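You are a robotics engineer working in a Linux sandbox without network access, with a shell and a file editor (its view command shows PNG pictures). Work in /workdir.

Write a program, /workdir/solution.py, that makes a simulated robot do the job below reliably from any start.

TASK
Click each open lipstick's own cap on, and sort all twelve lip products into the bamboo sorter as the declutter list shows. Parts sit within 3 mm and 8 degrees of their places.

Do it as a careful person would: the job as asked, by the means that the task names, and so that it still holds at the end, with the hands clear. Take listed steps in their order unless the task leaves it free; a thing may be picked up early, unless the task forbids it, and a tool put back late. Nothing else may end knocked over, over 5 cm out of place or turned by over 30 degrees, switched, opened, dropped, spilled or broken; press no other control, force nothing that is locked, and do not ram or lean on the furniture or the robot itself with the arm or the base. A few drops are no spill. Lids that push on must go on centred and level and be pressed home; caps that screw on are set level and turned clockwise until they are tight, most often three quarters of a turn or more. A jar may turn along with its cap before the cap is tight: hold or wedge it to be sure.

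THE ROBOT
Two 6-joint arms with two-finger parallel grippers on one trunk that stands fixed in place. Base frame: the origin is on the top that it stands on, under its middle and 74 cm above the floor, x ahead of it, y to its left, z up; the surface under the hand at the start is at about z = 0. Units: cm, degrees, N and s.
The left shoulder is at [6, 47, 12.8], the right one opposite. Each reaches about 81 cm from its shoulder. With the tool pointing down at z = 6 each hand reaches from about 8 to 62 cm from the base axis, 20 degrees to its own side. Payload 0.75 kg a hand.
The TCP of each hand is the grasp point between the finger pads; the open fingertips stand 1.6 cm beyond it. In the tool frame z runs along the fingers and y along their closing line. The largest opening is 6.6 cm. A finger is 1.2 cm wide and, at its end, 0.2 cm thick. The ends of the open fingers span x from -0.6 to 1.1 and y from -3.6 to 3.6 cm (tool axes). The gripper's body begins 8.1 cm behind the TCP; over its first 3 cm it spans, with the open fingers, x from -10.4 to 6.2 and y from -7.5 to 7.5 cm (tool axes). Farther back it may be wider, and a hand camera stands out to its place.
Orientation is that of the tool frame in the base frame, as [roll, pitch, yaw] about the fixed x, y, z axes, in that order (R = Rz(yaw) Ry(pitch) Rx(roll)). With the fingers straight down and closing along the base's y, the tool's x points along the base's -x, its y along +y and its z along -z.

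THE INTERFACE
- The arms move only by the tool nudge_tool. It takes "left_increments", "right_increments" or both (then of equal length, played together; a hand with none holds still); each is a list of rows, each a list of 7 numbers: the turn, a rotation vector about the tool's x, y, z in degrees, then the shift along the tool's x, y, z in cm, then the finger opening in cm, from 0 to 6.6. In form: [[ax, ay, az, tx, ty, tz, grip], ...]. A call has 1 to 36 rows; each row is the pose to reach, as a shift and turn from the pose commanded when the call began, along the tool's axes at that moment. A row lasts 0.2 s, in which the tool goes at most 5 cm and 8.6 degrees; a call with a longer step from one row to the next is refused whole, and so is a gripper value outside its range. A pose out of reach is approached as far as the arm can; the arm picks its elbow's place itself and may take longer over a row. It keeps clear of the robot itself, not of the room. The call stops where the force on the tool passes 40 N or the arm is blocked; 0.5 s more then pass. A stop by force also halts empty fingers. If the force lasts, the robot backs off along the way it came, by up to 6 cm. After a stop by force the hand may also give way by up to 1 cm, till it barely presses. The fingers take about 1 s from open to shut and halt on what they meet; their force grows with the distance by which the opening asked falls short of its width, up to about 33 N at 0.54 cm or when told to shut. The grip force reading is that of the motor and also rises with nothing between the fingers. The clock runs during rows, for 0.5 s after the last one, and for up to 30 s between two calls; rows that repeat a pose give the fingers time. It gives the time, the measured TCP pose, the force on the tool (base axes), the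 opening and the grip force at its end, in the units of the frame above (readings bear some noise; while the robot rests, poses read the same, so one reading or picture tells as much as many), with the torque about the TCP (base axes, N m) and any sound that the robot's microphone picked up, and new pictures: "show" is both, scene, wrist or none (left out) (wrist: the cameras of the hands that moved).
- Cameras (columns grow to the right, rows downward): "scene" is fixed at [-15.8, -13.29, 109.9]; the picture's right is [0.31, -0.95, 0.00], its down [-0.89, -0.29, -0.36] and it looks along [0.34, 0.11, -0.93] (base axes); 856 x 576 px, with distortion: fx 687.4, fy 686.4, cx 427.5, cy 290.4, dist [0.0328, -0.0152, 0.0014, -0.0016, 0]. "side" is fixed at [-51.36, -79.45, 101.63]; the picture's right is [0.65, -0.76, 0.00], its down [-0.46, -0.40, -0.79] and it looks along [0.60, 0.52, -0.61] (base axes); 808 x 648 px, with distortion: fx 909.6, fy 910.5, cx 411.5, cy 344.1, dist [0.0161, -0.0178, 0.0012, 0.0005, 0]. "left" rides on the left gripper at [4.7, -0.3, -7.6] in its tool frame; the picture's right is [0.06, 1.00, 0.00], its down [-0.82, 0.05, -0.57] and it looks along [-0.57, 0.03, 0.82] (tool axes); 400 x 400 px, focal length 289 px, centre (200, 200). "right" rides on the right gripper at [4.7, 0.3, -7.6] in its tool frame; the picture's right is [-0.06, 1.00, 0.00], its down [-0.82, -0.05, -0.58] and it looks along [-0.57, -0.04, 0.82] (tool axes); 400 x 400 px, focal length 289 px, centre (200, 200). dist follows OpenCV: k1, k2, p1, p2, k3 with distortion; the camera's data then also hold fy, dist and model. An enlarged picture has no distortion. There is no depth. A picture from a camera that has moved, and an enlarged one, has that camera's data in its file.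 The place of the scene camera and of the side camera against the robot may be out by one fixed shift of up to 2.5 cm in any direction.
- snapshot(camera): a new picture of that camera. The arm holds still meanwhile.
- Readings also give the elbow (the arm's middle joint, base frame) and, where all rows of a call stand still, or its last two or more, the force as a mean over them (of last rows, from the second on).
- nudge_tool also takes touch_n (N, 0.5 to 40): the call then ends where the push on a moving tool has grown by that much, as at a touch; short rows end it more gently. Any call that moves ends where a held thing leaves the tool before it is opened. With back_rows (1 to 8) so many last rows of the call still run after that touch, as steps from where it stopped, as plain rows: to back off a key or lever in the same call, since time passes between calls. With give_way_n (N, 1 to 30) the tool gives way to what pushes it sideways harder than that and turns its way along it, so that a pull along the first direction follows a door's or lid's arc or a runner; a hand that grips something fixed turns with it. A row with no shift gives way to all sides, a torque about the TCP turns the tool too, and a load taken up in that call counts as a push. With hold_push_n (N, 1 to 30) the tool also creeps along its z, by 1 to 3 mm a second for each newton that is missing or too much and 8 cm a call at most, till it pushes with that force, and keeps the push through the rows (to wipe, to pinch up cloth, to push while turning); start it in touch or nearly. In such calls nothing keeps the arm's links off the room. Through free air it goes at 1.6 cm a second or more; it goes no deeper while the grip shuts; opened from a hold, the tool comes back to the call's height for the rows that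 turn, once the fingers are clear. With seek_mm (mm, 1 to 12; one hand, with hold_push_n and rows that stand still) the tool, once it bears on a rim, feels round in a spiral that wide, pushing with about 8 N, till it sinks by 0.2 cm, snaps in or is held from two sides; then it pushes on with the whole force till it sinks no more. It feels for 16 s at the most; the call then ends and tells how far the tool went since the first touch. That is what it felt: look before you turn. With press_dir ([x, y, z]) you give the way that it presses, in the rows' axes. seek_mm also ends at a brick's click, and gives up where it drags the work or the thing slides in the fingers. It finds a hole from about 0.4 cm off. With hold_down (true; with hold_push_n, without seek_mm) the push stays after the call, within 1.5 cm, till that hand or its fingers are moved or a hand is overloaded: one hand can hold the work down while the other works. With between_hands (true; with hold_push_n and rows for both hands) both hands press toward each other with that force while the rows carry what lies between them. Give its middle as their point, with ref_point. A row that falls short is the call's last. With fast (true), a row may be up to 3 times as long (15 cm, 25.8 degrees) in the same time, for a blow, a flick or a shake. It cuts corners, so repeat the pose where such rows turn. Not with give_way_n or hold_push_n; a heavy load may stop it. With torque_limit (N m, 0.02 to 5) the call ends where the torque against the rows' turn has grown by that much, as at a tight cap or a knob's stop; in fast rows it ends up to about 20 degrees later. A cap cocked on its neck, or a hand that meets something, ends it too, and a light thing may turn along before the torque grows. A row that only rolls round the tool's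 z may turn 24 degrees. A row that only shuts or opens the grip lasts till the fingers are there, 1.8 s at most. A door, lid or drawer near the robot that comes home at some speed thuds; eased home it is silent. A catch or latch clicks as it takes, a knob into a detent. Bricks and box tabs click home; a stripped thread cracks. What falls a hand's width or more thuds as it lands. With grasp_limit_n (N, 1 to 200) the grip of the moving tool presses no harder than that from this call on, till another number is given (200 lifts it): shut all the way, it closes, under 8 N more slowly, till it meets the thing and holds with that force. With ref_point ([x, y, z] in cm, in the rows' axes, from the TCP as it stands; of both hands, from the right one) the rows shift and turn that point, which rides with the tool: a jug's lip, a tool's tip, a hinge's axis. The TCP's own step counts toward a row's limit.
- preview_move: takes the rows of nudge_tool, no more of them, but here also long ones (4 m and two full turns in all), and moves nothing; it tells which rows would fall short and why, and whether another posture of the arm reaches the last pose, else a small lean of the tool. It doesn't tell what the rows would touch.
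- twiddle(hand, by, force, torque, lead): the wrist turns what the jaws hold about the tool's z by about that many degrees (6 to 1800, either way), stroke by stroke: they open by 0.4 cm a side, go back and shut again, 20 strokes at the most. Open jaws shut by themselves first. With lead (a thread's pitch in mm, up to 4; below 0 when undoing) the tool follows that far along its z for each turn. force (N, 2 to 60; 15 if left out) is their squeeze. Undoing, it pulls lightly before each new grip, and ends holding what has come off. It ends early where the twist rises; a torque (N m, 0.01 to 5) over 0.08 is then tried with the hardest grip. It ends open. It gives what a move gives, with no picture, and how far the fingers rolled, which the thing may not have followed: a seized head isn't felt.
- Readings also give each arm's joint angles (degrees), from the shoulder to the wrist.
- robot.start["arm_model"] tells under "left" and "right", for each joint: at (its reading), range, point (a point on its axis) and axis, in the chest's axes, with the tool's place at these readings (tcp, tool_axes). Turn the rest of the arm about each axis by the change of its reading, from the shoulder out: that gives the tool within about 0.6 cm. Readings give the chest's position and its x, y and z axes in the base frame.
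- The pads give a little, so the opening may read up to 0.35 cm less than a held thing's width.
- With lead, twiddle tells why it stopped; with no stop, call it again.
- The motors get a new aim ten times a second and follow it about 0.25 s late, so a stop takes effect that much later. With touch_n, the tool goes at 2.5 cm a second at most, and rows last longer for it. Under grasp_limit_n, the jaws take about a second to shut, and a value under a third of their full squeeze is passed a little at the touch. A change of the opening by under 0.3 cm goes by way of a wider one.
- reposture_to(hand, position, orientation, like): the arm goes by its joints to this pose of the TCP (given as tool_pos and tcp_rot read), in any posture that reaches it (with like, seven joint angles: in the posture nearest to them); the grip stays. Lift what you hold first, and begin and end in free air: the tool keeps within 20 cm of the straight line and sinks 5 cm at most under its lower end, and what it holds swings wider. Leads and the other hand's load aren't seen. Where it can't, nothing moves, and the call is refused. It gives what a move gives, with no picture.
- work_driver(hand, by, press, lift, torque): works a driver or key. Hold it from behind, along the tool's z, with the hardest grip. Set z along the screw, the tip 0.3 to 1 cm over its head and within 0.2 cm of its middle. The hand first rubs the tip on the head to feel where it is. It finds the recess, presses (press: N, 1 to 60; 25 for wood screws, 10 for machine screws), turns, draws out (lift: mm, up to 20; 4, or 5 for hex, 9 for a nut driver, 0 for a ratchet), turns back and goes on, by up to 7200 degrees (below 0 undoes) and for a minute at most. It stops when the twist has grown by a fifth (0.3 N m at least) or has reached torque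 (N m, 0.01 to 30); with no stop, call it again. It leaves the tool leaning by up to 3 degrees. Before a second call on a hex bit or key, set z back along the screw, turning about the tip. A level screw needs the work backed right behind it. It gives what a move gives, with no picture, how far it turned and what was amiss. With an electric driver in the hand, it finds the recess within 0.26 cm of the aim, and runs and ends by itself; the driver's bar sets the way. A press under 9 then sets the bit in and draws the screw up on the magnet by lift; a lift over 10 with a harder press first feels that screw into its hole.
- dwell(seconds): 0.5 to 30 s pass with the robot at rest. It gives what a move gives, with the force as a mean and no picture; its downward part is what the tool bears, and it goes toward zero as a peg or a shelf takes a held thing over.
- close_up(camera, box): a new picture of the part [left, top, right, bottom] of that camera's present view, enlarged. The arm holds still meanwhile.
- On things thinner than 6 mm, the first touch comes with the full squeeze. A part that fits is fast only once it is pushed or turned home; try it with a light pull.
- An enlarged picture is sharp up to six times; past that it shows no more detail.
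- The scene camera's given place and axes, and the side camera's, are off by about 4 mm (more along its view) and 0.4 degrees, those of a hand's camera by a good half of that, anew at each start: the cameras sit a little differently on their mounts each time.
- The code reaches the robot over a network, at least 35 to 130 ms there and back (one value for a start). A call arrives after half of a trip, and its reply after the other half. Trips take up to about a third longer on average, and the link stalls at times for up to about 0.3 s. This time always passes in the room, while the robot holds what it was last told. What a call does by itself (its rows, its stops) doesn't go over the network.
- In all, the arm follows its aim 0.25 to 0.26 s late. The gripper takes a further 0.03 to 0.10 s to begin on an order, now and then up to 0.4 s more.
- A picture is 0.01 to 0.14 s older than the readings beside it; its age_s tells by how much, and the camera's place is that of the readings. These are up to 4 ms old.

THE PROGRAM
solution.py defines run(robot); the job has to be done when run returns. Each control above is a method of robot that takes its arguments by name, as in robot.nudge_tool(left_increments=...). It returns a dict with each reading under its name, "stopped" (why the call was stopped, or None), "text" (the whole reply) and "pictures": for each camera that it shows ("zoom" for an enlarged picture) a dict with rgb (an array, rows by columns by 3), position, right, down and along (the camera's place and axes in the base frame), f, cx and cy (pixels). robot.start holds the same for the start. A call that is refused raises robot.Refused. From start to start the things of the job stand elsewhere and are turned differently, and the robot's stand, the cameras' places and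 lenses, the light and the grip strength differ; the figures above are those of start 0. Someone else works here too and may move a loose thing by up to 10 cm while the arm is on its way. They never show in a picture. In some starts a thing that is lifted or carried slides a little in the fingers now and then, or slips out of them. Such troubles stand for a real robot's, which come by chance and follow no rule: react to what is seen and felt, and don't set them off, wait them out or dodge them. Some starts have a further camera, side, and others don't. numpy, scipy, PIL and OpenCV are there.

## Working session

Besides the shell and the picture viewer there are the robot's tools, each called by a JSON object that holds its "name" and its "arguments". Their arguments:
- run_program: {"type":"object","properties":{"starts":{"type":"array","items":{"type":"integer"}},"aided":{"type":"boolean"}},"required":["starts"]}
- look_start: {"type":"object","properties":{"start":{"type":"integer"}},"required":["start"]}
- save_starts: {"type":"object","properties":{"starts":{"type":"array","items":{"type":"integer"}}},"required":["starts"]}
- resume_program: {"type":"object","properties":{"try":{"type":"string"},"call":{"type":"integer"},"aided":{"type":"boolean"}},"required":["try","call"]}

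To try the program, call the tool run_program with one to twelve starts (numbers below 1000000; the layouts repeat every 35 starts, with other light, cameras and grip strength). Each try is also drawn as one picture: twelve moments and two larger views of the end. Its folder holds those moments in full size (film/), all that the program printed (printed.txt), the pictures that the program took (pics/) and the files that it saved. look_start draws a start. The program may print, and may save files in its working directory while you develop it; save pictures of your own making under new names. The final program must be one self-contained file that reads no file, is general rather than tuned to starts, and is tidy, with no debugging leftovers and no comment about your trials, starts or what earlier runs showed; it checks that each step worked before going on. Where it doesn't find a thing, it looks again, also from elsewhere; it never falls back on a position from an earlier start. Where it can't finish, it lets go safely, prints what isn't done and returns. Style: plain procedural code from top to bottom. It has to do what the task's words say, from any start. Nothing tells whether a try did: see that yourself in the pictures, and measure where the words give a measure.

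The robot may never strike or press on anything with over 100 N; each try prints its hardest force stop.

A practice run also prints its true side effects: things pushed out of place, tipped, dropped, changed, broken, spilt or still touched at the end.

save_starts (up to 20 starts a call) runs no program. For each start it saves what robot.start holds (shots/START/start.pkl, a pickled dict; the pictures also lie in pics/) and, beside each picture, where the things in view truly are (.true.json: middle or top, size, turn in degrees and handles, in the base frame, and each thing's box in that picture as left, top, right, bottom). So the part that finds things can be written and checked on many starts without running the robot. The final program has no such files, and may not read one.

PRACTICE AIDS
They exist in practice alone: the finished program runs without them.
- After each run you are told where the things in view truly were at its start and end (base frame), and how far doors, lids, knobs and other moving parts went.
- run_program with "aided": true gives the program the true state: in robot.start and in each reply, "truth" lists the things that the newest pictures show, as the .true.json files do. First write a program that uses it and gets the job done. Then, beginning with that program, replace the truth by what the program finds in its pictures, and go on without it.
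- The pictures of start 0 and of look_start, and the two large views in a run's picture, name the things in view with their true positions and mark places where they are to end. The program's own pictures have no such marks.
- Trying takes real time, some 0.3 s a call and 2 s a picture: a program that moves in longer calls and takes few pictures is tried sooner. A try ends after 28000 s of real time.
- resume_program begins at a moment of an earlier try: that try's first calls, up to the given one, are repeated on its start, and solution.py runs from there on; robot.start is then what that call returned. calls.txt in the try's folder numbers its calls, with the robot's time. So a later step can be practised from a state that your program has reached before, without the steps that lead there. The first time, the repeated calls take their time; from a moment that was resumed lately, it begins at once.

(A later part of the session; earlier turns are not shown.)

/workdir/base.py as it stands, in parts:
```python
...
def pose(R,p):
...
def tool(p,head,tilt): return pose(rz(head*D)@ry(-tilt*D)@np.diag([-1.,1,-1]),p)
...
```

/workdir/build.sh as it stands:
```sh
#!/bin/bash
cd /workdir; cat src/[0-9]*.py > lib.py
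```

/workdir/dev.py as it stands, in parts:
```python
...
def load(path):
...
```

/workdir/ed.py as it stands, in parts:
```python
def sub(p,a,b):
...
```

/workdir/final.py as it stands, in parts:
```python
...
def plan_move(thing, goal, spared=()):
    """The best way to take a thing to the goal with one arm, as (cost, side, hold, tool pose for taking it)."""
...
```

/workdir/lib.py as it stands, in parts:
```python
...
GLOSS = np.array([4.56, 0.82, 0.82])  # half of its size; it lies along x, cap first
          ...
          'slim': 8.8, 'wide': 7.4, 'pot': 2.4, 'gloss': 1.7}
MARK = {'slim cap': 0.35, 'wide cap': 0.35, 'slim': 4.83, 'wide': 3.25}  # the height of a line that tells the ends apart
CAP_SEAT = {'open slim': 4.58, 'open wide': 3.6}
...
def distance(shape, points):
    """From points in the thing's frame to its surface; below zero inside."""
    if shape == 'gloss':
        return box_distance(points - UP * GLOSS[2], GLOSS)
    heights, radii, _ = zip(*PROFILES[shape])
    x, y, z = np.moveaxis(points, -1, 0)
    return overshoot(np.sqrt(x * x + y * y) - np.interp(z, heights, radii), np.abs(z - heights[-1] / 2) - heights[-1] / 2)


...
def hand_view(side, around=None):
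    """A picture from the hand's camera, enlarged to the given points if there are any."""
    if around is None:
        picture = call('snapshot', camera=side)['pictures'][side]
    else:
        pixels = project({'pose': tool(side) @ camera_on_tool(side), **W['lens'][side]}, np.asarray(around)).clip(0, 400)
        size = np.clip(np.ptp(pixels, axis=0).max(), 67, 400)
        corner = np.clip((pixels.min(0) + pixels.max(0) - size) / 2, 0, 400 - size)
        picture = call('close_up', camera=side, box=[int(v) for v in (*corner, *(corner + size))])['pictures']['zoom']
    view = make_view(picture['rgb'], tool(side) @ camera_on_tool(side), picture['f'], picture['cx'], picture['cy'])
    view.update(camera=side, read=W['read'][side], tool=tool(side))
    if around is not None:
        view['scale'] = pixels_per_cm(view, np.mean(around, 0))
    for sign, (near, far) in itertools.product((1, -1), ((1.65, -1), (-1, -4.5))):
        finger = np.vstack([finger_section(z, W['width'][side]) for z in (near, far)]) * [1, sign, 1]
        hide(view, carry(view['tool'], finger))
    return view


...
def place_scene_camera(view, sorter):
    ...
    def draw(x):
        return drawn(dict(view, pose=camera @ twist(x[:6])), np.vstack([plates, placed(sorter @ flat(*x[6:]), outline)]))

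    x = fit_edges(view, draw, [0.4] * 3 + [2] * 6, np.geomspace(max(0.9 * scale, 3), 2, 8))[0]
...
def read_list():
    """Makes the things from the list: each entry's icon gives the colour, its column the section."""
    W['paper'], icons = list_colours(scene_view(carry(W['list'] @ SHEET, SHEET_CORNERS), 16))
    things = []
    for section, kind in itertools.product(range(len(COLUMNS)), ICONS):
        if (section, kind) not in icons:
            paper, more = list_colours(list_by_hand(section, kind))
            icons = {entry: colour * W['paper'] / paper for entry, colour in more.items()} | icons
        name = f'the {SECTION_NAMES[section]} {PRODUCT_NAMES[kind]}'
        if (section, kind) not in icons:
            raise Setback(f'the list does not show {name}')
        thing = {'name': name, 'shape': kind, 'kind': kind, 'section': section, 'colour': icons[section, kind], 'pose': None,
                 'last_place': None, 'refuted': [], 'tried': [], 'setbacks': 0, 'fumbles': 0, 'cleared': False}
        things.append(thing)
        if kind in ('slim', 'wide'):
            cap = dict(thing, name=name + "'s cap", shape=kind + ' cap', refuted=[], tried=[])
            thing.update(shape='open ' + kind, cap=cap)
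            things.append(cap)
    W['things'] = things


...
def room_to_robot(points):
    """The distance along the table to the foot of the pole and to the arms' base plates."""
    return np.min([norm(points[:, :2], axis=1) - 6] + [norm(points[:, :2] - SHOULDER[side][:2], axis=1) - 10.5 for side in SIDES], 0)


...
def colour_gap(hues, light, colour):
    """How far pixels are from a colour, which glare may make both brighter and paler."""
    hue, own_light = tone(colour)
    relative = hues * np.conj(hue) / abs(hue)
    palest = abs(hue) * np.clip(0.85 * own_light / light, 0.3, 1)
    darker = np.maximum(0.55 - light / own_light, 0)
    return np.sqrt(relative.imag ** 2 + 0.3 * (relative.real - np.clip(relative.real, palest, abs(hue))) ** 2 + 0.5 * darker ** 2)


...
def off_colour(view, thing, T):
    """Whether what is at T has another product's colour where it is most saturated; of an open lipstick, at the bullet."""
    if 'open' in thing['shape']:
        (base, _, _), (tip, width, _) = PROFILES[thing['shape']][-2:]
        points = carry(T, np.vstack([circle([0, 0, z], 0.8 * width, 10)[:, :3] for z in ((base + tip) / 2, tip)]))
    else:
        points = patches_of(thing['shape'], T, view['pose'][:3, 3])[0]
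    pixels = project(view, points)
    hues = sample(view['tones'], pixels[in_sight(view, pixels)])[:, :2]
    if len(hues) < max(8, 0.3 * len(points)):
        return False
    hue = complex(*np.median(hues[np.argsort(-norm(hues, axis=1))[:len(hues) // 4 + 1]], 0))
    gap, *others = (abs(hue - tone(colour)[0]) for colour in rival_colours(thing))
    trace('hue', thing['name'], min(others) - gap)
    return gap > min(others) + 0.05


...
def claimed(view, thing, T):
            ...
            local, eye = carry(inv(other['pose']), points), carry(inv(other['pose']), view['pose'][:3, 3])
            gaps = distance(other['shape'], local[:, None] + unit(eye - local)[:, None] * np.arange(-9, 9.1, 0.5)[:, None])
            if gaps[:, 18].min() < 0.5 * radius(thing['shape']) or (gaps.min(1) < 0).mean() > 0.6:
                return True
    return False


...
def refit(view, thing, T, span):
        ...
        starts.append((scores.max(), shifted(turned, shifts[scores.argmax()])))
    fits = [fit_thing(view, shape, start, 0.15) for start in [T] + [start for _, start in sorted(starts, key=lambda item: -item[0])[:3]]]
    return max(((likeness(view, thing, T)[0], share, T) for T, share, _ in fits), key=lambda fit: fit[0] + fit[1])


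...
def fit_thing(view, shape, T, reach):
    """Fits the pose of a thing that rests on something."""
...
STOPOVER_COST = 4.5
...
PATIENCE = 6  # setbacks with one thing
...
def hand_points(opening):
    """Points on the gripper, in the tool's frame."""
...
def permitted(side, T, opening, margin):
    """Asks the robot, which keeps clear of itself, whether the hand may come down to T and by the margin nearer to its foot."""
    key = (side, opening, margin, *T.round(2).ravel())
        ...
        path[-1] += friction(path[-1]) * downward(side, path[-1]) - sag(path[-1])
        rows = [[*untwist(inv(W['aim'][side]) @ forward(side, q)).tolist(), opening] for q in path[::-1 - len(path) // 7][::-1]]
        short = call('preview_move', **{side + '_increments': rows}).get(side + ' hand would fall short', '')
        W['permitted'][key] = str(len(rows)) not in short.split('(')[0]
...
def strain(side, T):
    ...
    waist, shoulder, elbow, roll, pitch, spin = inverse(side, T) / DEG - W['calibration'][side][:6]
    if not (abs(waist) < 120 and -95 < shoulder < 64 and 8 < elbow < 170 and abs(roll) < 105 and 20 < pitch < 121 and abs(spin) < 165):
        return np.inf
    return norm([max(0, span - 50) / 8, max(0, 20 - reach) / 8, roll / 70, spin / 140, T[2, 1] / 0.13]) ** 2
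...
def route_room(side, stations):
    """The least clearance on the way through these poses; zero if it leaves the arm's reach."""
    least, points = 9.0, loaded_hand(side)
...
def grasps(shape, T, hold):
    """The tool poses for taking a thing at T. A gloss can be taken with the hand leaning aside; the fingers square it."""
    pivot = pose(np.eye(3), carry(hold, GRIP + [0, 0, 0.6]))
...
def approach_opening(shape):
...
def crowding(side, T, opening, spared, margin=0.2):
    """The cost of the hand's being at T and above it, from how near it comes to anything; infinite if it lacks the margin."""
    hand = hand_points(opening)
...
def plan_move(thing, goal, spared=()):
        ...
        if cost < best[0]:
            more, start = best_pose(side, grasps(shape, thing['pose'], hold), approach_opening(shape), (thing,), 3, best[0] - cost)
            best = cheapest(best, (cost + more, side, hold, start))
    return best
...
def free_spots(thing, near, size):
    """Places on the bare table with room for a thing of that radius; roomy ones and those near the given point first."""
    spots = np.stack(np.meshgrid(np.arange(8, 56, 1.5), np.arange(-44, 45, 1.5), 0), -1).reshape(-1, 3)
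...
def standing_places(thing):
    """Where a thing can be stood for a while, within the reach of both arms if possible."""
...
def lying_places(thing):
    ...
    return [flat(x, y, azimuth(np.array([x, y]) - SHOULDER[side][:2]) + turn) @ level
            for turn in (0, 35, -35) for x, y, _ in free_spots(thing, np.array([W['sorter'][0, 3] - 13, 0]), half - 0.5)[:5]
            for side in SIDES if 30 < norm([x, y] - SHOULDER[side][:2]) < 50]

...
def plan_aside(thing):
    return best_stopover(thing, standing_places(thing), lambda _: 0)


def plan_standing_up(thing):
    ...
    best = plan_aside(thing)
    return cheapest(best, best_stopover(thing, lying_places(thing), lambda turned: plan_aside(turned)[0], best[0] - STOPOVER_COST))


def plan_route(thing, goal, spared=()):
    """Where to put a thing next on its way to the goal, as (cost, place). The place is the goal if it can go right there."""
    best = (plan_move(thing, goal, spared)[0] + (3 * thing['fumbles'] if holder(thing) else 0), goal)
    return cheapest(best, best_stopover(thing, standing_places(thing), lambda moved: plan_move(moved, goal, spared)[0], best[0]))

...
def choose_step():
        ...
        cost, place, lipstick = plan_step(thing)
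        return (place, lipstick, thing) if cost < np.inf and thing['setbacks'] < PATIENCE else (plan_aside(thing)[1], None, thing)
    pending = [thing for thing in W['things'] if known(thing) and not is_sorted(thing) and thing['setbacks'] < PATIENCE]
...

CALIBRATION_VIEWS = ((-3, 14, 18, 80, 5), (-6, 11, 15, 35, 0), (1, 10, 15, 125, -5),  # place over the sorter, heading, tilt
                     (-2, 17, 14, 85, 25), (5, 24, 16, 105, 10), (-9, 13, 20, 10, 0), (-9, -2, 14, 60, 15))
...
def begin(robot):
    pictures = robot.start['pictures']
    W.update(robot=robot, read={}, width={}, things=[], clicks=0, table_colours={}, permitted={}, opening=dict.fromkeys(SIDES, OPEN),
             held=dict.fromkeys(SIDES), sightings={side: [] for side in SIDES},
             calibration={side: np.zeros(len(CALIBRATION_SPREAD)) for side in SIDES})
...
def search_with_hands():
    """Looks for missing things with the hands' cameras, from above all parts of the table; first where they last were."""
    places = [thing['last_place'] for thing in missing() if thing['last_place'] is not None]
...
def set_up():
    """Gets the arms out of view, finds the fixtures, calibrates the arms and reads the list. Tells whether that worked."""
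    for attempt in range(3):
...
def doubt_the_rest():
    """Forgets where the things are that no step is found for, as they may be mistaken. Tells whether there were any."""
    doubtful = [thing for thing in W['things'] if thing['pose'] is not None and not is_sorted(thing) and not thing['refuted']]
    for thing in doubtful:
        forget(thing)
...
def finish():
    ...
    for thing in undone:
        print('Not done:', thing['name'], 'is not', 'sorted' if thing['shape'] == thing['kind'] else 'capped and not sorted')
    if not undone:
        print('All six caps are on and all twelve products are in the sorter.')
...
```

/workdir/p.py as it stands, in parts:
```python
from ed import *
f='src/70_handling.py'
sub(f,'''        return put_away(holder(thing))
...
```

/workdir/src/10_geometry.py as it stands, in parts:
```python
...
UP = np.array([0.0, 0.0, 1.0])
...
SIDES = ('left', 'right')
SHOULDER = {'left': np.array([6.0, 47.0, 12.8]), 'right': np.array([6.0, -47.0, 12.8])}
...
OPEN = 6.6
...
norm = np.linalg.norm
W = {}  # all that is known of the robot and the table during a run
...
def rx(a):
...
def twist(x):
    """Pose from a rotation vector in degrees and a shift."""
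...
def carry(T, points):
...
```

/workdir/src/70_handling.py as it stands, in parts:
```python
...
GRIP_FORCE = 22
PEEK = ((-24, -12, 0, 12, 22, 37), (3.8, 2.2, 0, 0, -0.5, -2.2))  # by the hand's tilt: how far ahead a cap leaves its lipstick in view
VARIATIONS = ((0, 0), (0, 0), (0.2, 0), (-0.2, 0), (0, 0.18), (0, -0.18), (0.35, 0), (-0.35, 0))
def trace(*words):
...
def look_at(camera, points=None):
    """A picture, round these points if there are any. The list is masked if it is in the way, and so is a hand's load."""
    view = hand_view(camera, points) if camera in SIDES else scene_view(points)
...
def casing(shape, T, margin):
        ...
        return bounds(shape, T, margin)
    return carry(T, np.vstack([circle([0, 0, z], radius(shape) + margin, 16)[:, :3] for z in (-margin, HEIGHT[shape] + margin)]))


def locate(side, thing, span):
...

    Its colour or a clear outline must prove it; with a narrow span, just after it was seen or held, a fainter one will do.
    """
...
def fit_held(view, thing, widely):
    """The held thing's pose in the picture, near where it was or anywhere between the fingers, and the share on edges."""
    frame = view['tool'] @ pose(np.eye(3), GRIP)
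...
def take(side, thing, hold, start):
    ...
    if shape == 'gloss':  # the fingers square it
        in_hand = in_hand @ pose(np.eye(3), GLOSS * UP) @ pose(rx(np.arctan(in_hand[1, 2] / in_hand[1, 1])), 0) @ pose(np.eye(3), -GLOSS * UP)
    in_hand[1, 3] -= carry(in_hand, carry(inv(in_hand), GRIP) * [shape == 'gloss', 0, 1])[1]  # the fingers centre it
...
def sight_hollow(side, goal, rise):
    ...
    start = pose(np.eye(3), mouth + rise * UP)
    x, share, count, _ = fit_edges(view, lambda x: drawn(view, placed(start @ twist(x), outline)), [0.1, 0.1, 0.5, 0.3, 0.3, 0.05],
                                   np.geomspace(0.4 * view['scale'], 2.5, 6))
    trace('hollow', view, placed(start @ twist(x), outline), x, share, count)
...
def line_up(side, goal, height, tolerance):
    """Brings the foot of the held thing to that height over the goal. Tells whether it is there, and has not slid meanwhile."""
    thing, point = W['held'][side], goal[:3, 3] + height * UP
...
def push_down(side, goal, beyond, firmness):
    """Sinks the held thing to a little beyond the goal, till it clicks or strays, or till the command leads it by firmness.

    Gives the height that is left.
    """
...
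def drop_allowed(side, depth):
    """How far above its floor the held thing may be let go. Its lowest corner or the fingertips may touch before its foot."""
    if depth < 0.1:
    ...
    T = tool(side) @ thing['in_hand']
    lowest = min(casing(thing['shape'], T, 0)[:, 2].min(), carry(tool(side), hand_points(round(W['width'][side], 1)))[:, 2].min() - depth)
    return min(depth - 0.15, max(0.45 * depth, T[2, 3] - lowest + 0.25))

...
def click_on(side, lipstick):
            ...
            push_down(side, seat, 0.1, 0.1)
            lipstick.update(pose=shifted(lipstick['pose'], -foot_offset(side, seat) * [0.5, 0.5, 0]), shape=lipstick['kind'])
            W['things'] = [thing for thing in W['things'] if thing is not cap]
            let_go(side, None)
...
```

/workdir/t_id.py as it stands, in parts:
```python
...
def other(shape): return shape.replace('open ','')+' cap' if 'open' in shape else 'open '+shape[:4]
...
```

```bash
cd /workdir && cat ed.py && cp -r src src_a.bak && cat > wrap.py <<'E'
from ed import sub
def S(f,a,b): sub('src/'+f+'.py',a,b)
S('45_shapes',"""MARK = {'slim cap': 0.35, 'wide cap': 0.35, 'slim': 4.83, 'wide': 3.25}  # the height of a line that tells the ends apart""",
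"""MARK = {'slim cap': 0.35, 'wide cap': 0.35, 'slim': 4.83, 'wide': 3.25}  # the height of a line that tells ends apart""")
S('45_shapes',"np.interp(z, heights, radii), np.abs(z - heights[-1] / 2)","np.interp(z, heights, radii),\n                     np.abs(z - heights[-1] / 2)")
S('50_calibration',"**W['lens'][side]}, np.asarray(around)).clip(0, 400)","**W['lens'][side]},\n                         np.asarray(around)).clip(0, 400)")
S('50_calibration',"twist(x[:6])), np.vstack([plates,","twist(x[:6])),\n                     np.vstack([plates,")
S('55_finding',"icons[section, kind], 'pose': None,\n                 'last_place': None, 'refuted': [], 'tried': [], 'setbacks': 0,",
"icons[section, kind],\n                 'pose': None, 'last_place': None, 'refuted': [], 'tried': [],\n                 'setbacks': 0,")
S('55_finding',"axis=1) - 6] + [norm(points[:, :2] - SHOULDER","axis=1) - 6]\n                  + [norm(points[:, :2] - SHOULDER")
S('55_finding',"abs(hue))) ** 2 + 0.5 * darker ** 2)","abs(hue))) ** 2\n                   + 0.5 * darker ** 2)")
S('55_finding','''"""Whether what is at T has another product's colour where it is most saturated; of an open lipstick, at the bullet."""''',
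'''"""Whether what is at T has another product's colour where it is most saturated (an open lipstick: its bullet)."""''')
S('55_finding',"gaps = distance(other['shape'], local[:, None]","gaps = distance(other['shape'],\n                            local[:, None]")
S('55_finding',"fits = [fit_thing(view, shape, start, 0.15) for start in [T]","fits = [fit_thing(view, shape, start, 0.15)\n            for start in [T]")
S('60_planning','''"""Asks the robot, which keeps clear of itself, whether the hand may come down to T and by the margin nearer to its foot."""''',
'''"""Asks the robot, which keeps clear of itself, whether the hand may come down to T with a margin to its foot."""''')
S('60_planning',".tolist(), opening] for q in path[::-1",".tolist(), opening]\n                for q in path[::-1")
S('60_planning',"8 < elbow < 170 and abs(roll)","8 < elbow < 170\n            and abs(roll)")
S('60_planning','''"""The tool poses for taking a thing at T. A gloss can be taken with the hand leaning aside; the fingers square it."""''',
'''"""The tool poses for taking a thing at T. For a gloss the hand may lean aside, as the fingers square it."""''')
S('60_planning','''"""The cost of the hand's being at T and above it, from how near it comes to anything; infinite if it lacks the margin."""''',
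'''"""The cost of how near the hand comes to anything at T and above it; infinite if it lacks the margin."""''')
S('60_planning',"approach_opening(shape), (thing,), 3, best[0] - cost)","approach_opening(shape),\n                                    (thing,), 3, best[0] - cost)")
S('60_planning','''"""Places on the bare table with room for a thing of that radius; roomy ones and those near the given point first."""''',
'''"""Places on the bare table with room for a thing of that radius; roomy ones near the given point come first."""''')
S('60_planning',"for turn in (0, 35, -35) for x, y, _ in","for turn in (0, 35, -35)\n            for x, y, _ in")
S('60_planning',"lambda turned: plan_aside(turned)[0], best[0] - STOPOVER_COST))","lambda turned: plan_aside(turned)[0],\n                                        best[0] - STOPOVER_COST))")
S('60_planning','''"""Where to put a thing next on its way to the goal, as (cost, place). The place is the goal if it can go right there."""''',
'''"""Where to put a thing next on its way to the goal, as (cost, place): the goal itself or a stopover."""''')
S('60_planning',"standing_places(thing), lambda moved: plan_move","standing_places(thing),\n                                        lambda moved: plan_move")
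S('60_planning',"return (place, lipstick, thing) if cost < np.inf and thing['setbacks'] < PATIENCE else (plan_aside(thing)[1], None, thing)",
"if cost < np.inf and thing['setbacks'] < PATIENCE:\n            return place, lipstick, thing\n        return plan_aside(thing)[1], None, thing")
S('60_planning','''"""The least clearance on the way through these poses; zero if it leaves the arm's reach."""''','''"""The least clearance on the way through these poses."""''')
S('70_handling',"PEEK = ((-24, -12, 0, 12, 22, 37), (3.8, 2.2, 0, 0, -0.5, -2.2))  # by the hand's tilt: how far ahead a cap leaves its lipstick in view",
"PEEK = ((-24, -12, 0, 12, 22, 37),  # the hand's tilt\n        (3.8, 2.2, 0, 0, -0.5, -2.2))  # how far ahead a cap then leaves its lipstick in view")
S('70_handling','''"""A picture, round these points if there are any. The list is masked if it is in the way, and so is a hand's load."""''',
'''"""A picture, round these points if there are any. A hand's load is masked, and so is the list if in the way."""''')
S('70_handling',"16)[:, :3] for z in (-margin","16)[:, :3]\n                               for z in (-margin")
S('70_handling',"Its colour or a clear outline must prove it; with a narrow span, just after it was seen or held, a fainter one will do.",
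"Its colour or a clear outline must prove it. With a narrow span, just after it was seen or held,\n    a fainter outline will do.")
S('70_handling','''"""The held thing's pose in the picture, near where it was or anywhere between the fingers, and the share on edges."""''',
'''"""The held thing's pose, near where it was or anywhere between the fingers, and its outline's share on edges."""''')
S('70_handling',"in_hand = in_hand @ pose(np.eye(3), GLOSS * UP) @ pose(rx(np.arctan(in_hand[1, 2] / in_hand[1, 1])), 0) @ pose(np.eye(3), -GLOSS * UP)",
"in_hand = (in_hand @ pose(np.eye(3), GLOSS * UP) @ pose(rx(np.arctan(in_hand[1, 2] / in_hand[1, 1])), 0)\n                   @ pose(np.eye(3), -GLOSS * UP))")
S('70_handling',"outline)), [0.1, 0.1, 0.5, 0.3, 0.3, 0.05],\n                                   np.geomspace","outline)),\n                                   [0.1, 0.1, 0.5, 0.3, 0.3, 0.05], np.geomspace")
S('70_handling','''"""Brings the foot of the held thing to that height over the goal. Tells whether it is there, and has not slid meanwhile."""''',
'''"""Brings the held thing's foot to that height over the goal. Tells whether it got there without sliding."""''')
S('70_handling','''"""Sinks the held thing to a little beyond the goal, till it clicks or strays, or till the command leads it by firmness.

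    Gives the height that is left.''','''"""Sinks the held thing to a little beyond the goal, and gives the height that is left.

    It ends early when the thing clicks or strays, or when the command leads it by firmness.''')
S('70_handling','''"""How far above its floor the held thing may be let go. Its lowest corner or the fingertips may touch before its foot."""''',
'''"""How far above its floor the held thing may be let go; a corner or the fingertips may touch before its foot."""''')
S('70_handling',"[:, 2].min(), carry(tool(side), hand_points(","[:, 2].min(),\n                 carry(tool(side), hand_points(")
S('70_handling',"* [0.5, 0.5, 0]), shape=lipstick['kind'])","* [0.5, 0.5, 0]),\n                            shape=lipstick['kind'])")
S('80_job',"CALIBRATION_VIEWS = ((-3, 14, 18, 80, 5), (-6, 11, 15, 35, 0), (1, 10, 15, 125, -5),  # place over the sorter, heading, tilt",
"# Each a place over the sorter, a heading and a tilt.\nCALIBRATION_VIEWS = ((-3, 14, 18, 80, 5), (-6, 11, 15, 35, 0), (1, 10, 15, 125, -5),")
S('80_job',"permitted={}, opening=dict.fromkeys(SIDES, OPEN),\n             held=","permitted={},\n             opening=dict.fromkeys(SIDES, OPEN), held=")
S('80_job','''"""Looks for missing things with the hands' cameras, from above all parts of the table; first where they last were."""''',
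'''"""Looks for missing things with the hands' cameras, all over the table; first where they last were."""''')
S('80_job','''"""Gets the arms out of view, finds the fixtures, calibrates the arms and reads the list. Tells whether that worked."""''',
'''"""Parks the arms, finds the fixtures, calibrates the arms and reads the list. Tells whether that worked."""''')
S('80_job',"doubtful = [thing for thing in W['things'] if thing['pose']","doubtful = [thing for thing in W['things']\n                if thing['pose']")
S('80_job',"print('Not done:', thing['name'], 'is not', 'sorted' if","print('Not done:', thing['name'], 'is not',\n              'sorted' if")
E
python3 wrap.py; grep -n -B2 -A3 "plan = plan_move" src/70_handling.py
```

```text
def sub(p,a,b):
    p='/workdir/'+p;s=open(p).read();assert a in s,(p,a);open(p,'w').write(s.replace(a,b))
def between(p,a,b,new):
    p='/workdir/'+p;s=open(p).read();i=s.index(a);j=len(s) if b is None else s.index(b,i+1);open(p,'w').write(s[:i]+new+s[j:])
374-        put_away(holder(thing))
375-        raise Setback(f"{thing['name']} had to be put down")
376:    plan = plan_move(thing, place, (lipstick,) if lipstick else ())
377-    trace('plan', thing, *plan, place)
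378-    _, side, hold, start = plan
379-    try:
```

```bash
cd /workdir && python3 - <<'E'
from ed import sub
sub('src/70_handling.py',"""    plan = plan_move(thing, place, (lipstick,) if lipstick else ())
    trace('plan', thing, *plan, place)
    _, side, hold, start = plan
""","""    _, side, hold, start = plan_move(thing, place, (lipstick,) if lipstick else ())
    trace('plan', thing, _, side, hold, start, place)
""")
E
python3 mkfinal.py; awk 'length>120' final.py; python3 - <<'E'
import ast,difflib
def norm(p):
    t=ast.parse(open(p).read())
    for n in ast.walk(t):
        if isinstance(n,(ast.FunctionDef,ast.Module)) and ast.get_docstring(n): n.body=n.body[1:]
    return ast.unparse(t).splitlines()
print('\n'.join(difflib.unified_diff(norm('/workdir/solution.py'),norm('/workdir/final.py'),lineterm='',n=0)))
E
```

```text
undefined set() lines 2204 long 0
--- 
+++ 
@@ -1206 +1206,3 @@
-        return (place, lipstick, thing) if cost < np.inf and thing['setbacks'] < PATIENCE else (plan_aside(thing)[1], None, thing)
+        if cost < np.inf and thing['setbacks'] < PATIENCE:
+            return (place, lipstick, thing)
+        return (plan_aside(thing)[1], None, thing)
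@@ -1509,2 +1511 @@
-    plan = plan_move(thing, place, (lipstick,) if lipstick else ())
-    _, side, hold, start = plan
+    _, side, hold, start = plan_move(thing, place, (lipstick,) if lipstick else ())
```

```bash
cd /workdir && cp final.py solution.py && cp final.py v_b.py.bak
```

```text
(no output)
```

{"name": "run_program", "arguments": {"starts": [2104,2114,2118,2119]}}

```text
start 2104: the program ran to its end; ended at 1002 s after 739 calls; force stops 0; side effects: none; picture: runs/049_start2104/film.png
truly, at the start (base frame, cm): slim wine lipstick middle [40.6, 33.4, 4.8], turned -90.0 degrees; slim sand lipstick middle [40.6, 42.6, 4.8], turned -90.0 degrees; slim tangerine lipstick middle [35.4, 38.0, 4.8], turned -90.0 degrees; toffee lipstick middle [50.9, 34.7, 3.4], turned 32.0 degrees; magenta lipstick middle [24.0, 49.5, 3.4], turned -37.0 degrees; grape lipstick middle [22.8, 26.4, 3.4], turned 8.0 degrees; lemon balm pot middle [36.6, -33.6, 1.6], turned -39.0 degrees; blueberry balm pot middle [20.1, -29.2, 1.2], turned 129.0 degrees; lime balm pot middle [18.1, -16.6, 1.2], turned -146.0 degrees; square aqua gloss middle [39.7, -46.4, 0.9], turned 13.0 degrees; square ruby gloss middle [57.8, -28.3, 0.9], turned -53.0 degrees; square amber gloss middle [36.7, -25.0, 1.3], turned -19.0 degrees; slim wine lipstick cap middle [21.1, 45.0, 2.1], turned -167.0 degrees; slim sand lipstick cap middle [20.3, 4.4, 2.1], turned -122.0 degrees; slim tangerine lipstick cap middle [42.4, 25.1, 2.1], turned -8.0 degrees; toffee lipstick cap middle [20.7, 35.9, 1.9], turned 163.0 degrees
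truly, at the end (base frame, cm): slim wine lipstick middle [40.0, 19.1, 4.9], turned -109.0 degrees; slim sand lipstick middle [40.1, 6.2, 4.9], turned -131.0 degrees; slim tangerine lipstick middle [40.0, -6.6, 4.9], turned -137.0 degrees; toffee lipstick middle [40.0, 13.0, 4.2], turned -23.0 degrees; magenta lipstick middle [40.0, 0.2, 4.2], turned -139.0 degrees; grape lipstick middle [40.0, -12.6, 4.2], turned -35.0 degrees; lemon balm pot middle [35.2, 16.0, 3.3], turned 39.0 degrees; blueberry balm pot middle [35.1, 3.2, 3.3], turned 27.0 degrees; lime balm pot middle [35.1, -9.6, 3.3], turned -177.0 degrees; square aqua gloss middle [30.5, 15.9, 3.2], turned 90.0 degrees; square ruby gloss middle [30.7, 3.1, 3.2], turned 90.0 degrees; square amber gloss middle [30.5, -9.7, 3.2], turned 90.0 degrees; slim wine lipstick cap middle [40.0, 19.1, 7.5], turned 162.0 degrees; slim sand lipstick cap middle [40.1, 6.2, 7.5], turned -104.0 degrees; slim tangerine lipstick cap middle [40.0, -6.6, 7.5], turned 18.0 degrees; toffee lipstick cap middle [40.0, 13.0, 6.2], turned 156.0 degrees
Setback: the MAYBE balm pot is not where it was
All six caps are on and all twelve products are in the sorter.

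start 2114: the program ran to its end; ended at 1063 s after 766 calls; force stops 0; side effects: none; picture: runs/049_start2114/film.png
truly, at the start (base frame, cm): slim wine lipstick middle [40.6, 33.4, 4.8], turned -90.0 degrees; slim sand lipstick middle [40.6, 42.6, 4.8], turned -90.0 degrees; slim tangerine lipstick middle [35.4, 38.0, 4.8], turned -90.0 degrees; toffee lipstick middle [46.5, 7.0, 3.4], turned 164.0 degrees; magenta lipstick middle [20.4, 16.9, 3.4], turned -127.0 degrees; grape lipstick middle [20.8, 1.3, 3.4], turned 32.0 degrees; lemon balm pot middle [48.2, -45.4, 1.2], turned -36.0 degrees; blueberry balm pot middle [24.2, -25.8, 1.2], turned -75.0 degrees; lime balm pot middle [39.4, -31.1, 1.6], turned 113.0 degrees; square aqua gloss middle [58.4, -29.1, 0.9], turned -81.0 degrees; square ruby gloss middle [22.8, -40.6, 0.9], turned -40.0 degrees; square amber gloss middle [18.5, -18.9, 0.9], turned 5.0 degrees; slim wine lipstick cap middle [45.8, 45.7, 2.1], turned -108.0 degrees; slim sand lipstick cap middle [27.1, 35.8, 2.1], turned -161.0 degrees; slim tangerine lipstick cap middle [37.3, 47.3, 2.1], turned -43.0 degrees; toffee lipstick cap middle [49.9, 27.7, 1.9], turned -30.0 degrees
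truly, at the end (base frame, cm): slim wine lipstick middle [40.1, 19.0, 4.9], turned -109.0 degrees; slim sand lipstick middle [40.0, 6.3, 4.9], turned -132.0 degrees; slim tangerine lipstick middle [40.0, -6.7, 4.9], turned -120.0 degrees; toffee lipstick middle [40.1, 13.0, 4.2], turned 159.0 degrees; magenta lipstick middle [40.0, 0.2, 4.2], turned -109.0 degrees; grape lipstick middle [40.0, -12.6, 4.2], turned 2.0 degrees; lemon balm pot middle [35.1, 16.1, 3.3], turned 91.0 degrees; blueberry balm pot middle [35.0, 3.2, 3.3], turned -33.0 degrees; lime balm pot middle [35.1, -9.6, 3.3], turned 119.0 degrees; square aqua gloss middle [30.7, 15.9, 3.2], turned -90.0 degrees; square ruby gloss middle [15.1, -44.7, 0.9], turned -41.0 degrees; square amber gloss middle [30.7, -9.4, 3.2], turned 90.0 degrees; slim wine lipstick cap middle [40.1, 19.0, 7.5], turned -152.0 degrees; slim sand lipstick cap middle [40.0, 6.3, 7.5], turned -178.0 degrees; slim tangerine lipstick cap middle [40.0, -6.7, 7.5], turned -61.0 degrees; toffee lipstick cap middle [40.1, 13.0, 6.2], turned -84.0 degrees
Setback: the GIVE AWAY wide lipstick is not where it was
Setback: the GIVE AWAY wide lipstick is not where it was
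Setback: the KEEP gloss cannot be brought to its place as it is held
Setback: the MAYBE gloss is not where it was
Not done: the MAYBE gloss is not sorted

start 2118: the program ran to its end; ended at 936 s after 696 calls; force stops 0; side effects: none; picture: runs/049_start2118/film.png
truly, at the start (base frame, cm): slim wine lipstick middle [40.7, 32.5, 4.8], turned -91.0 degrees; slim sand lipstick middle [40.7, 41.7, 4.8], turned -91.0 degrees; slim tangerine lipstick middle [35.5, 37.1, 4.8], turned -91.0 degrees; toffee lipstick middle [46.4, 27.8, 3.4], turned -132.0 degrees; magenta lipstick middle [20.8, 45.5, 3.4], turned -66.0 degrees; grape lipstick middle [45.4, 19.1, 3.4], turned -25.0 degrees; lemon balm pot middle [32.9, -49.1, 1.2], turned -63.0 degrees; blueberry balm pot middle [36.3, -24.9, 1.6], turned 157.0 degrees; lime balm pot middle [46.8, -47.5, 1.2], turned -151.0 degrees; square aqua gloss middle [22.0, -27.9, 0.9], turned -70.0 degrees; square ruby gloss middle [17.6, -1.9, 0.9], turned -77.0 degrees; square amber gloss middle [36.8, -32.1, 1.3], turned 3.0 degrees; slim wine lipstick cap middle [19.3, 27.9, 2.1], turned 161.0 degrees; slim sand lipstick cap middle [22.4, 9.7, 2.1], turned 86.0 degrees; slim tangerine lipstick cap middle [32.0, 50.4, 2.1], turned -103.0 degrees; toffee lipstick cap middle [23.0, 5.7, 1.9], turned -27.0 degrees
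truly, at the end (base frame, cm): slim wine lipstick middle [40.0, 19.0, 4.9], turned -108.0 degrees; slim sand lipstick middle [40.1, 6.2, 4.9], turned -133.0 degrees; slim tangerine lipstick middle [40.0, -6.6, 4.9], turned -132.0 degrees; toffee lipstick middle [40.0, 13.0, 4.2], turned -137.0 degrees; magenta lipstick middle [40.0, 0.2, 4.2], turned 156.0 degrees; grape lipstick middle [40.0, -12.6, 4.2], turned -55.0 degrees; lemon balm pot middle [35.1, 16.1, 3.3], turned 51.0 degrees; blueberry balm pot middle [35.0, 3.2, 3.3], turned 163.0 degrees; lime balm pot middle [35.0, -9.6, 3.3], turned -122.0 degrees; square aqua gloss middle [30.6, 16.0, 3.2], turned -90.0 degrees; square ruby gloss middle [30.6, 3.2, 3.2], turned -90.0 degrees; square amber gloss middle [30.6, -9.5, 3.2], turned 90.0 degrees; slim wine lipstick cap middle [40.0, 19.0, 7.5], turned 180.0 degrees; slim sand lipstick cap middle [40.1, 6.2, 7.5], turned 103.0 degrees; slim tangerine lipstick cap middle [40.0, -6.6, 7.5], turned -169.0 degrees; toffee lipstick cap middle [40.0, 13.0, 6.2], turned -33.0 degrees
All six caps are on and all twelve products are in the sorter.

start 2119: the program ran to its end; ended at 887 s after 673 calls; force stops 0; side effects: none; picture: runs/049_start2119/film.png
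truly, at the start (base frame, cm): slim wine lipstick middle [40.6, 33.4, 4.8], turned -90.0 degrees; slim sand lipstick middle [40.6, 42.6, 4.8], turned -90.0 degrees; slim tangerine lipstick middle [35.4, 38.0, 4.8], turned -90.0 degrees; toffee lipstick middle [58.3, 36.9, 3.4], turned 46.0 degrees; magenta lipstick middle [24.1, 35.9, 3.4], turned -39.0 degrees; grape lipstick middle [7.5, 20.1, 3.4], turned -37.0 degrees; lemon balm pot middle [21.6, -20.8, 1.2], turned 58.0 degrees; blueberry balm pot middle [44.7, -45.3, 1.2], turned 13.0 degrees; lime balm pot middle [38.0, -47.9, 1.2], turned -30.0 degrees; square aqua gloss middle [13.2, -31.1, 0.9], turned -171.0 degrees; square ruby gloss middle [32.9, -36.8, 1.3], turned -18.0 degrees; square amber gloss middle [31.1, -27.1, 1.3], turned -61.0 degrees; slim wine lipstick cap middle [21.1, 21.4, 2.1], turned -70.0 degrees; slim sand lipstick cap middle [23.1, 41.7, 2.1], turned -101.0 degrees; slim tangerine lipstick cap middle [19.8, 1.5, 2.1], turned -42.0 degrees; toffee lipstick cap middle [43.5, 25.0, 1.9], turned -84.0 degrees
truly, at the end (base frame, cm): slim wine lipstick middle [40.0, 19.0, 4.9], turned -109.0 degrees; slim sand lipstick middle [40.1, 6.3, 4.9], turned -132.0 degrees; slim tangerine lipstick middle [40.0, -6.7, 4.9], turned -122.0 degrees; toffee lipstick middle [40.1, 13.0, 4.2], turned 3.0 degrees; magenta lipstick middle [40.0, 0.2, 4.2], turned -56.0 degrees; grape lipstick middle [40.0, -12.6, 4.2], turned -79.0 degrees; lemon balm pot middle [35.2, 16.0, 3.3], turned 112.0 degrees; blueberry balm pot middle [35.1, 3.2, 3.3], turned 53.0 degrees; lime balm pot middle [35.0, -9.6, 3.3], turned 12.0 degrees; square aqua gloss middle [30.6, 15.9, 3.2], turned -90.0 degrees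; square ruby gloss middle [30.7, 3.2, 3.2], turned 90.0 degrees; square amber gloss middle [30.7, -9.5, 3.2], turned -90.0 degrees; slim wine lipstick cap middle [40.0, 19.0, 7.5], turned -53.0 degrees; slim sand lipstick cap middle [40.1, 6.3, 7.5], turned -144.0 degrees; slim tangerine lipstick cap middle [40.0, -6.7, 7.5], turned -31.0 degrees; toffee lipstick cap middle [40.1, 13.0, 6.2], turned -38.0 degrees
All six caps are on and all twelve products are in the sorter.
```

View /workdir/runs/049_start2114/film.png

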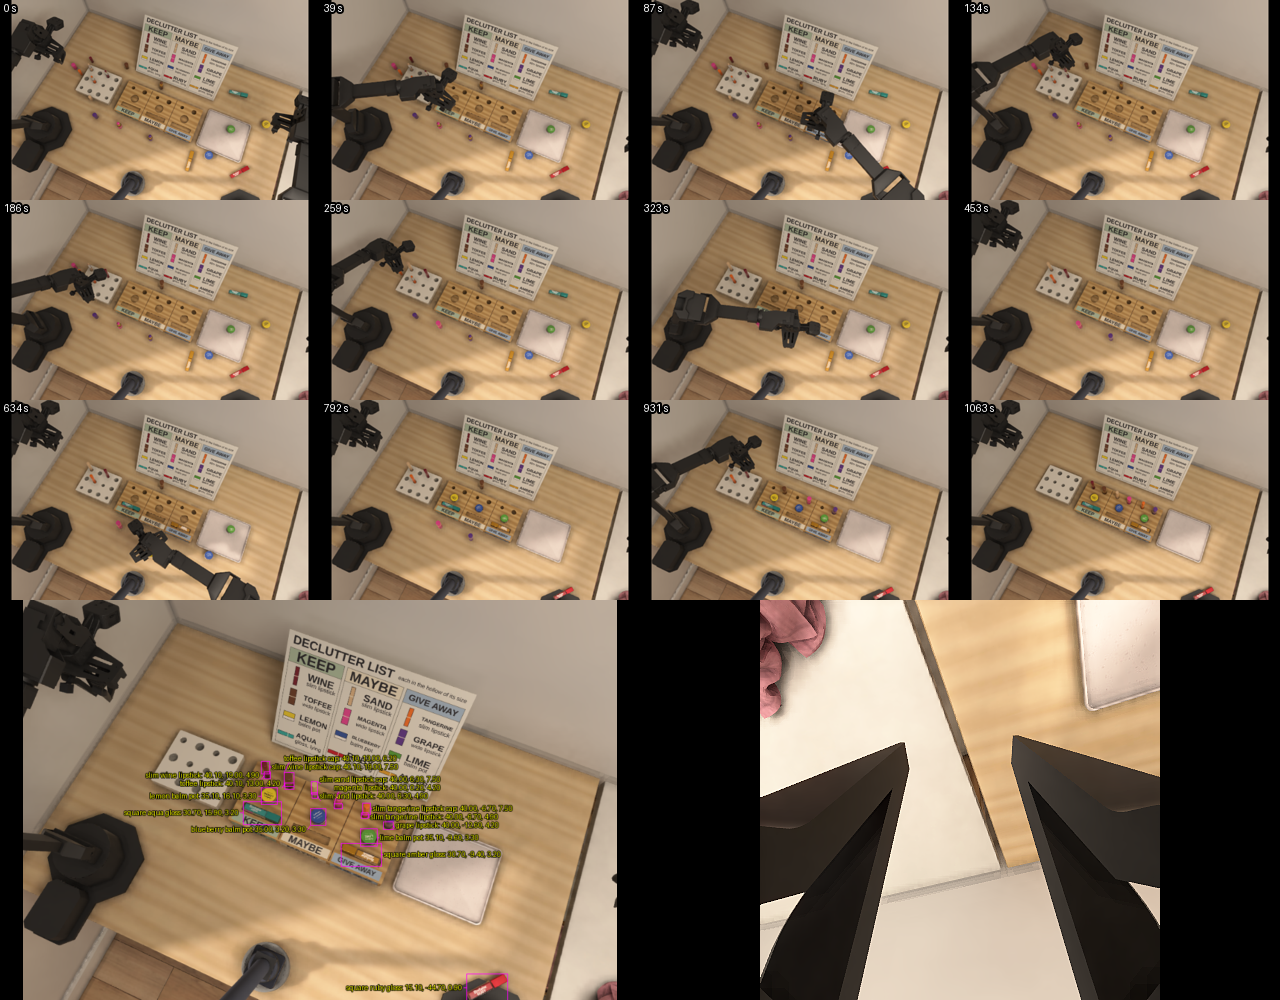

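```bash
cd /workdir; ls runs/049_start2114 runs/049_start2114/film; ls runs/049_start2114/pics | tail -60 | tr '\n' ' '; grep -n "reposture\|preview" runs/049_start2114/calls.txt | cut -d: -f2 | tr '\n' ';'
```

```text
runs/049_start2114:
calls.txt
film
film.png
pics
printed.txt
solution.py

runs/049_start2114/film:
00_0s.png
01_39s.png
02_87s.png
03_134s.png
04_186s.png
05_259s.png
06_323s.png
07_453s.png
08_634s.png
09_792s.png
10_931s.png
11_1063s.png
753_zoom.json 753_zoom.png 754_zoom.json 754_zoom.png 758_zoom.json 758_zoom.png 759_zoom.json 759_zoom.png 766_zoom.json 766_zoom.png 769_zoom.json 769_zoom.png 771_zoom.json 771_zoom.png 773_zoom.json 773_zoom.png 779_zoom.json 779_zoom.png 781_zoom.json 781_zoom.png 782_zoom.json 782_zoom.png 784_zoom.json 784_zoom.png 785_zoom.json 785_zoom.png 788_zoom.json 788_zoom.png 790_zoom.json 790_zoom.png 792_zoom.json 792_zoom.png 793_zoom.json 793_zoom.png 795_zoom.json 795_zoom.png 796_zoom.json 796_zoom.png 804_zoom.json 804_zoom.png 807_zoom.json 807_zoom.png 813_zoom.json 813_zoom.png 814_zoom.json 814_zoom.png 815_zoom.json 815_zoom.png 816_zoom.json 816_zoom.png 817_zoom.json 817_zoom.png 818_zoom.json 818_zoom.png 819_zoom.json 819_zoom.png 820_zoom.json 820_zoom.png 821_zoom.json 821_zoom.png 1 0.8 s reposture_to;3 3.6 s reposture_to;50 100.2 s reposture_to;52 102.1 s reposture_to;228 302.9 s reposture_to;231 305.2 s reposture_to;247 324.1 s reposture_to;250 326.5 s reposture_to;338 440.7 s reposture_to;340 442.7 s reposture_to;410 525.2 s preview_move;414 535.6 s preview_move;417 538.3 s reposture_to;419 540.3 s reposture_to;753 1052.5 s reposture_to;755 1054.5 s reposture_to;
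```

```bash
cd /workdir && cat offl.py t_plan.py; python3 - <<'E'
import cv2,json,numpy as np
ims=[cv2.imread(f'/workdir/runs/049_start2114/pics/{n}_zoom.png') for n in range(813,822)]
print([i.shape for i in ims])
ims=[cv2.resize(i,(430,300)) for i in ims]
cv2.imwrite('/workdir/v/a.png',np.vstack([np.hstack([ims[i],ims[i+3],ims[i+6]]) for i in range(3)]))
E
sed -n 400,470p runs/049_start2114/calls.txt | tr '\n' ';'
```

```text
import os,sys
os.makedirs('/tmp/o',exist_ok=True);os.chdir('/tmp/o');sys.path.insert(0,'/workdir')
from exp import *
import exp
exp.LOG=sys.stdout
def load(p): W.update(pickle.load(open('/workdir/runs/'+p,'rb'))[1])
def desc(p):
    cost,side,hold,start=p
    return 'none' if hold is None else f'{cost:.1f} {side} tilt {np.arcsin(hold[0,2])/DEG:.0f} hd {azimuth(-start[:,0]):.0f}'
import os,sys
from offl import *
L={**pickle.load(open('/workdir/lay0.pkl','rb')),**pickle.load(open('/workdir/lay1.pkl','rb'))}
def layout(s):
    W.clear();load('027_start1/'+[f for f in os.listdir('/workdir/runs/027_start1') if f.endswith('.pkl')][0]);W.update(pickle.loads(pickle.dumps(L[s])))
    W.update(table=W['sorter'],held=dict.fromkeys(SIDES),calibration={x:np.zeros(23) for x in SIDES},width={x:3 for x in SIDES})
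    for t in W['things']: t.update(tried=[],setbacks=0,fumbles=0,cleared=False)
    if s==33: by('grape')['pose']=flat(22.3,23.4,-87)@pose(ry(90*DEG),[-3.4,0,.985])
    for t in W['things']:
        if t['pose'] is None: t['pose']=flat(*free_spots(t,np.array([30,42.]),1)[0])
OUT=[]
def ftake(side,thing,hold,start):
    thing.update(in_hand=inv(hold),pose=None);W['held'][side]=thing
def fset(side,goal):
    t=W['held'][side];W['held'][side]=None;t['pose']=goal
def fclick(side,l):
    c=W['held'][side];W['held'][side]=None;l['shape']=l['kind'];W['things']=[t for t in W['things'] if t is not c]
def ftrace(w,*a):
    if w=='plan':
        t,cost,side,hold,start,place=a;tilt=round(np.arctan2(hold[0,2],-hold[2,2])/DEG)
        OUT.append(f"{short(t)[:3]+'C'*('cap' in t['shape'])}:{side[0]}{tilt}"+(f'({cost:.0f})' if cost>3 else '')+(f'@{carry(hold,GRIP)[0]:.1f},{carry(hold,GRIP)[2]:.1f}' if t['shape']=='gloss' and abs(carry(hold,GRIP)[0])>1 else '')+(f'lean{np.arcsin(start[2,1])/DEG:.0f}@{hold[0,3]:.1f}' if abs(start[2,1])>.1 else ''))
lib.permitted=lambda *a:True;lib.lay_down=fset;lib.park=lambda s:0;lib.take=ftake;lib.set_down=fset;lib.click_on=fclick;lib.trace=ftrace
def why(side,T,t):
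    p=carry(T,hand_points(approach_opening(t['shape'])))
    return f"st {strain(side,T):.1f}/{strain(side,shifted(T,3*UP)):.1f} q {(joints_for(side,T)/DEG).round()} th {room_to_things(p,(t,)):.1f} gr {room_to_ground(p):.1f} fu {room_to_furniture(side,T,hand_points(approach_opening(t['shape']))):.1f} cr {crowding(side,T,approach_opening(t['shape']),(t,)):.1f}"
def simulate():
    for i in range(40):
        step=choose_step()
        if step[0] is None: break
        do_step(*step)
if __name__=='__main__':
  for s in map(int,sys.argv[1:]):
    layout(s);OUT.clear();t0=time.time();simulate()
    print(s,f'{time.time()-t0:.0f}s',len(OUT),' '.join(o for o in OUT if o[-2:] not in('l0','r0') and o[-3:] not in ('l12','r12','l22','r22')),'LEFT',[short(t) for t in W['things'] if not is_sorted(t)],flush=True)
[(575, 856, 3), (575, 856, 3), (575, 856, 3), (575, 856, 3), (575, 856, 3), (575, 856, 3), (575, 856, 3), (575, 856, 3), (575, 856, 3)]
400 518.5 s close_up;401 518.7 s close_up;402 519.5 s nudge_tool;403 520.3 s nudge_tool;404 521.1 s nudge_tool;405 521.2 s close_up;406 522.4 s nudge_tool;407 524.0 s nudge_tool;408 524.1 s close_up;409 525.2 s nudge_tool;410 525.2 s preview_move;411 531.0 s nudge_tool;412 535.4 s nudge_tool;413 535.4 s close_up;414 535.6 s preview_move;415 537.4 s nudge_tool;416 537.5 s close_up;417 538.3 s reposture_to;418 539.5 s nudge_tool;419 540.3 s reposture_to;420 541.5 s nudge_tool;421 547.3 s nudge_tool;422 547.3 s close_up;423 547.5 s close_up;424 547.6 s close_up;425 547.8 s close_up;426 547.9 s close_up;427 548.1 s close_up;428 548.2 s close_up;429 548.4 s close_up;430 548.5 s close_up;431 551.5 s close_up;432 564.6 s nudge_tool;433 564.7 s close_up;434 566.6 s nudge_tool;435 566.7 s close_up;436 568.5 s nudge_tool;437 569.7 s nudge_tool;438 571.3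 s nudge_tool;439 572.9 s nudge_tool;440 572.9 s close_up;441 579.7 s nudge_tool;442 579.7 s close_up;443 579.9 s close_up;444 581.7 s nudge_tool;445 583.5 s nudge_tool;446 585.3 s nudge_tool;447 585.4 s close_up;448 587.3 s nudge_tool;449 587.4 s close_up;450 587.6 s close_up;451 588.4 s nudge_tool;452 589.1 s nudge_tool;453 589.9 s nudge_tool;454 590.0 s close_up;455 591.5 s nudge_tool;456 591.5 s close_up;457 595.2 s nudge_tool;458 595.3 s close_up;459 595.5 s close_up;460 597.2 s nudge_tool;461 597.3 s close_up;462 597.5 s close_up;463 598.3 s nudge_tool;464 599.1 s nudge_tool;465 599.9 s nudge_tool;466 600.7 s nudge_tool;467 600.8 s close_up;468 602.0 s nudge_tool;469 603.6 s nudge_tool;470 603.7 s close_up;
```

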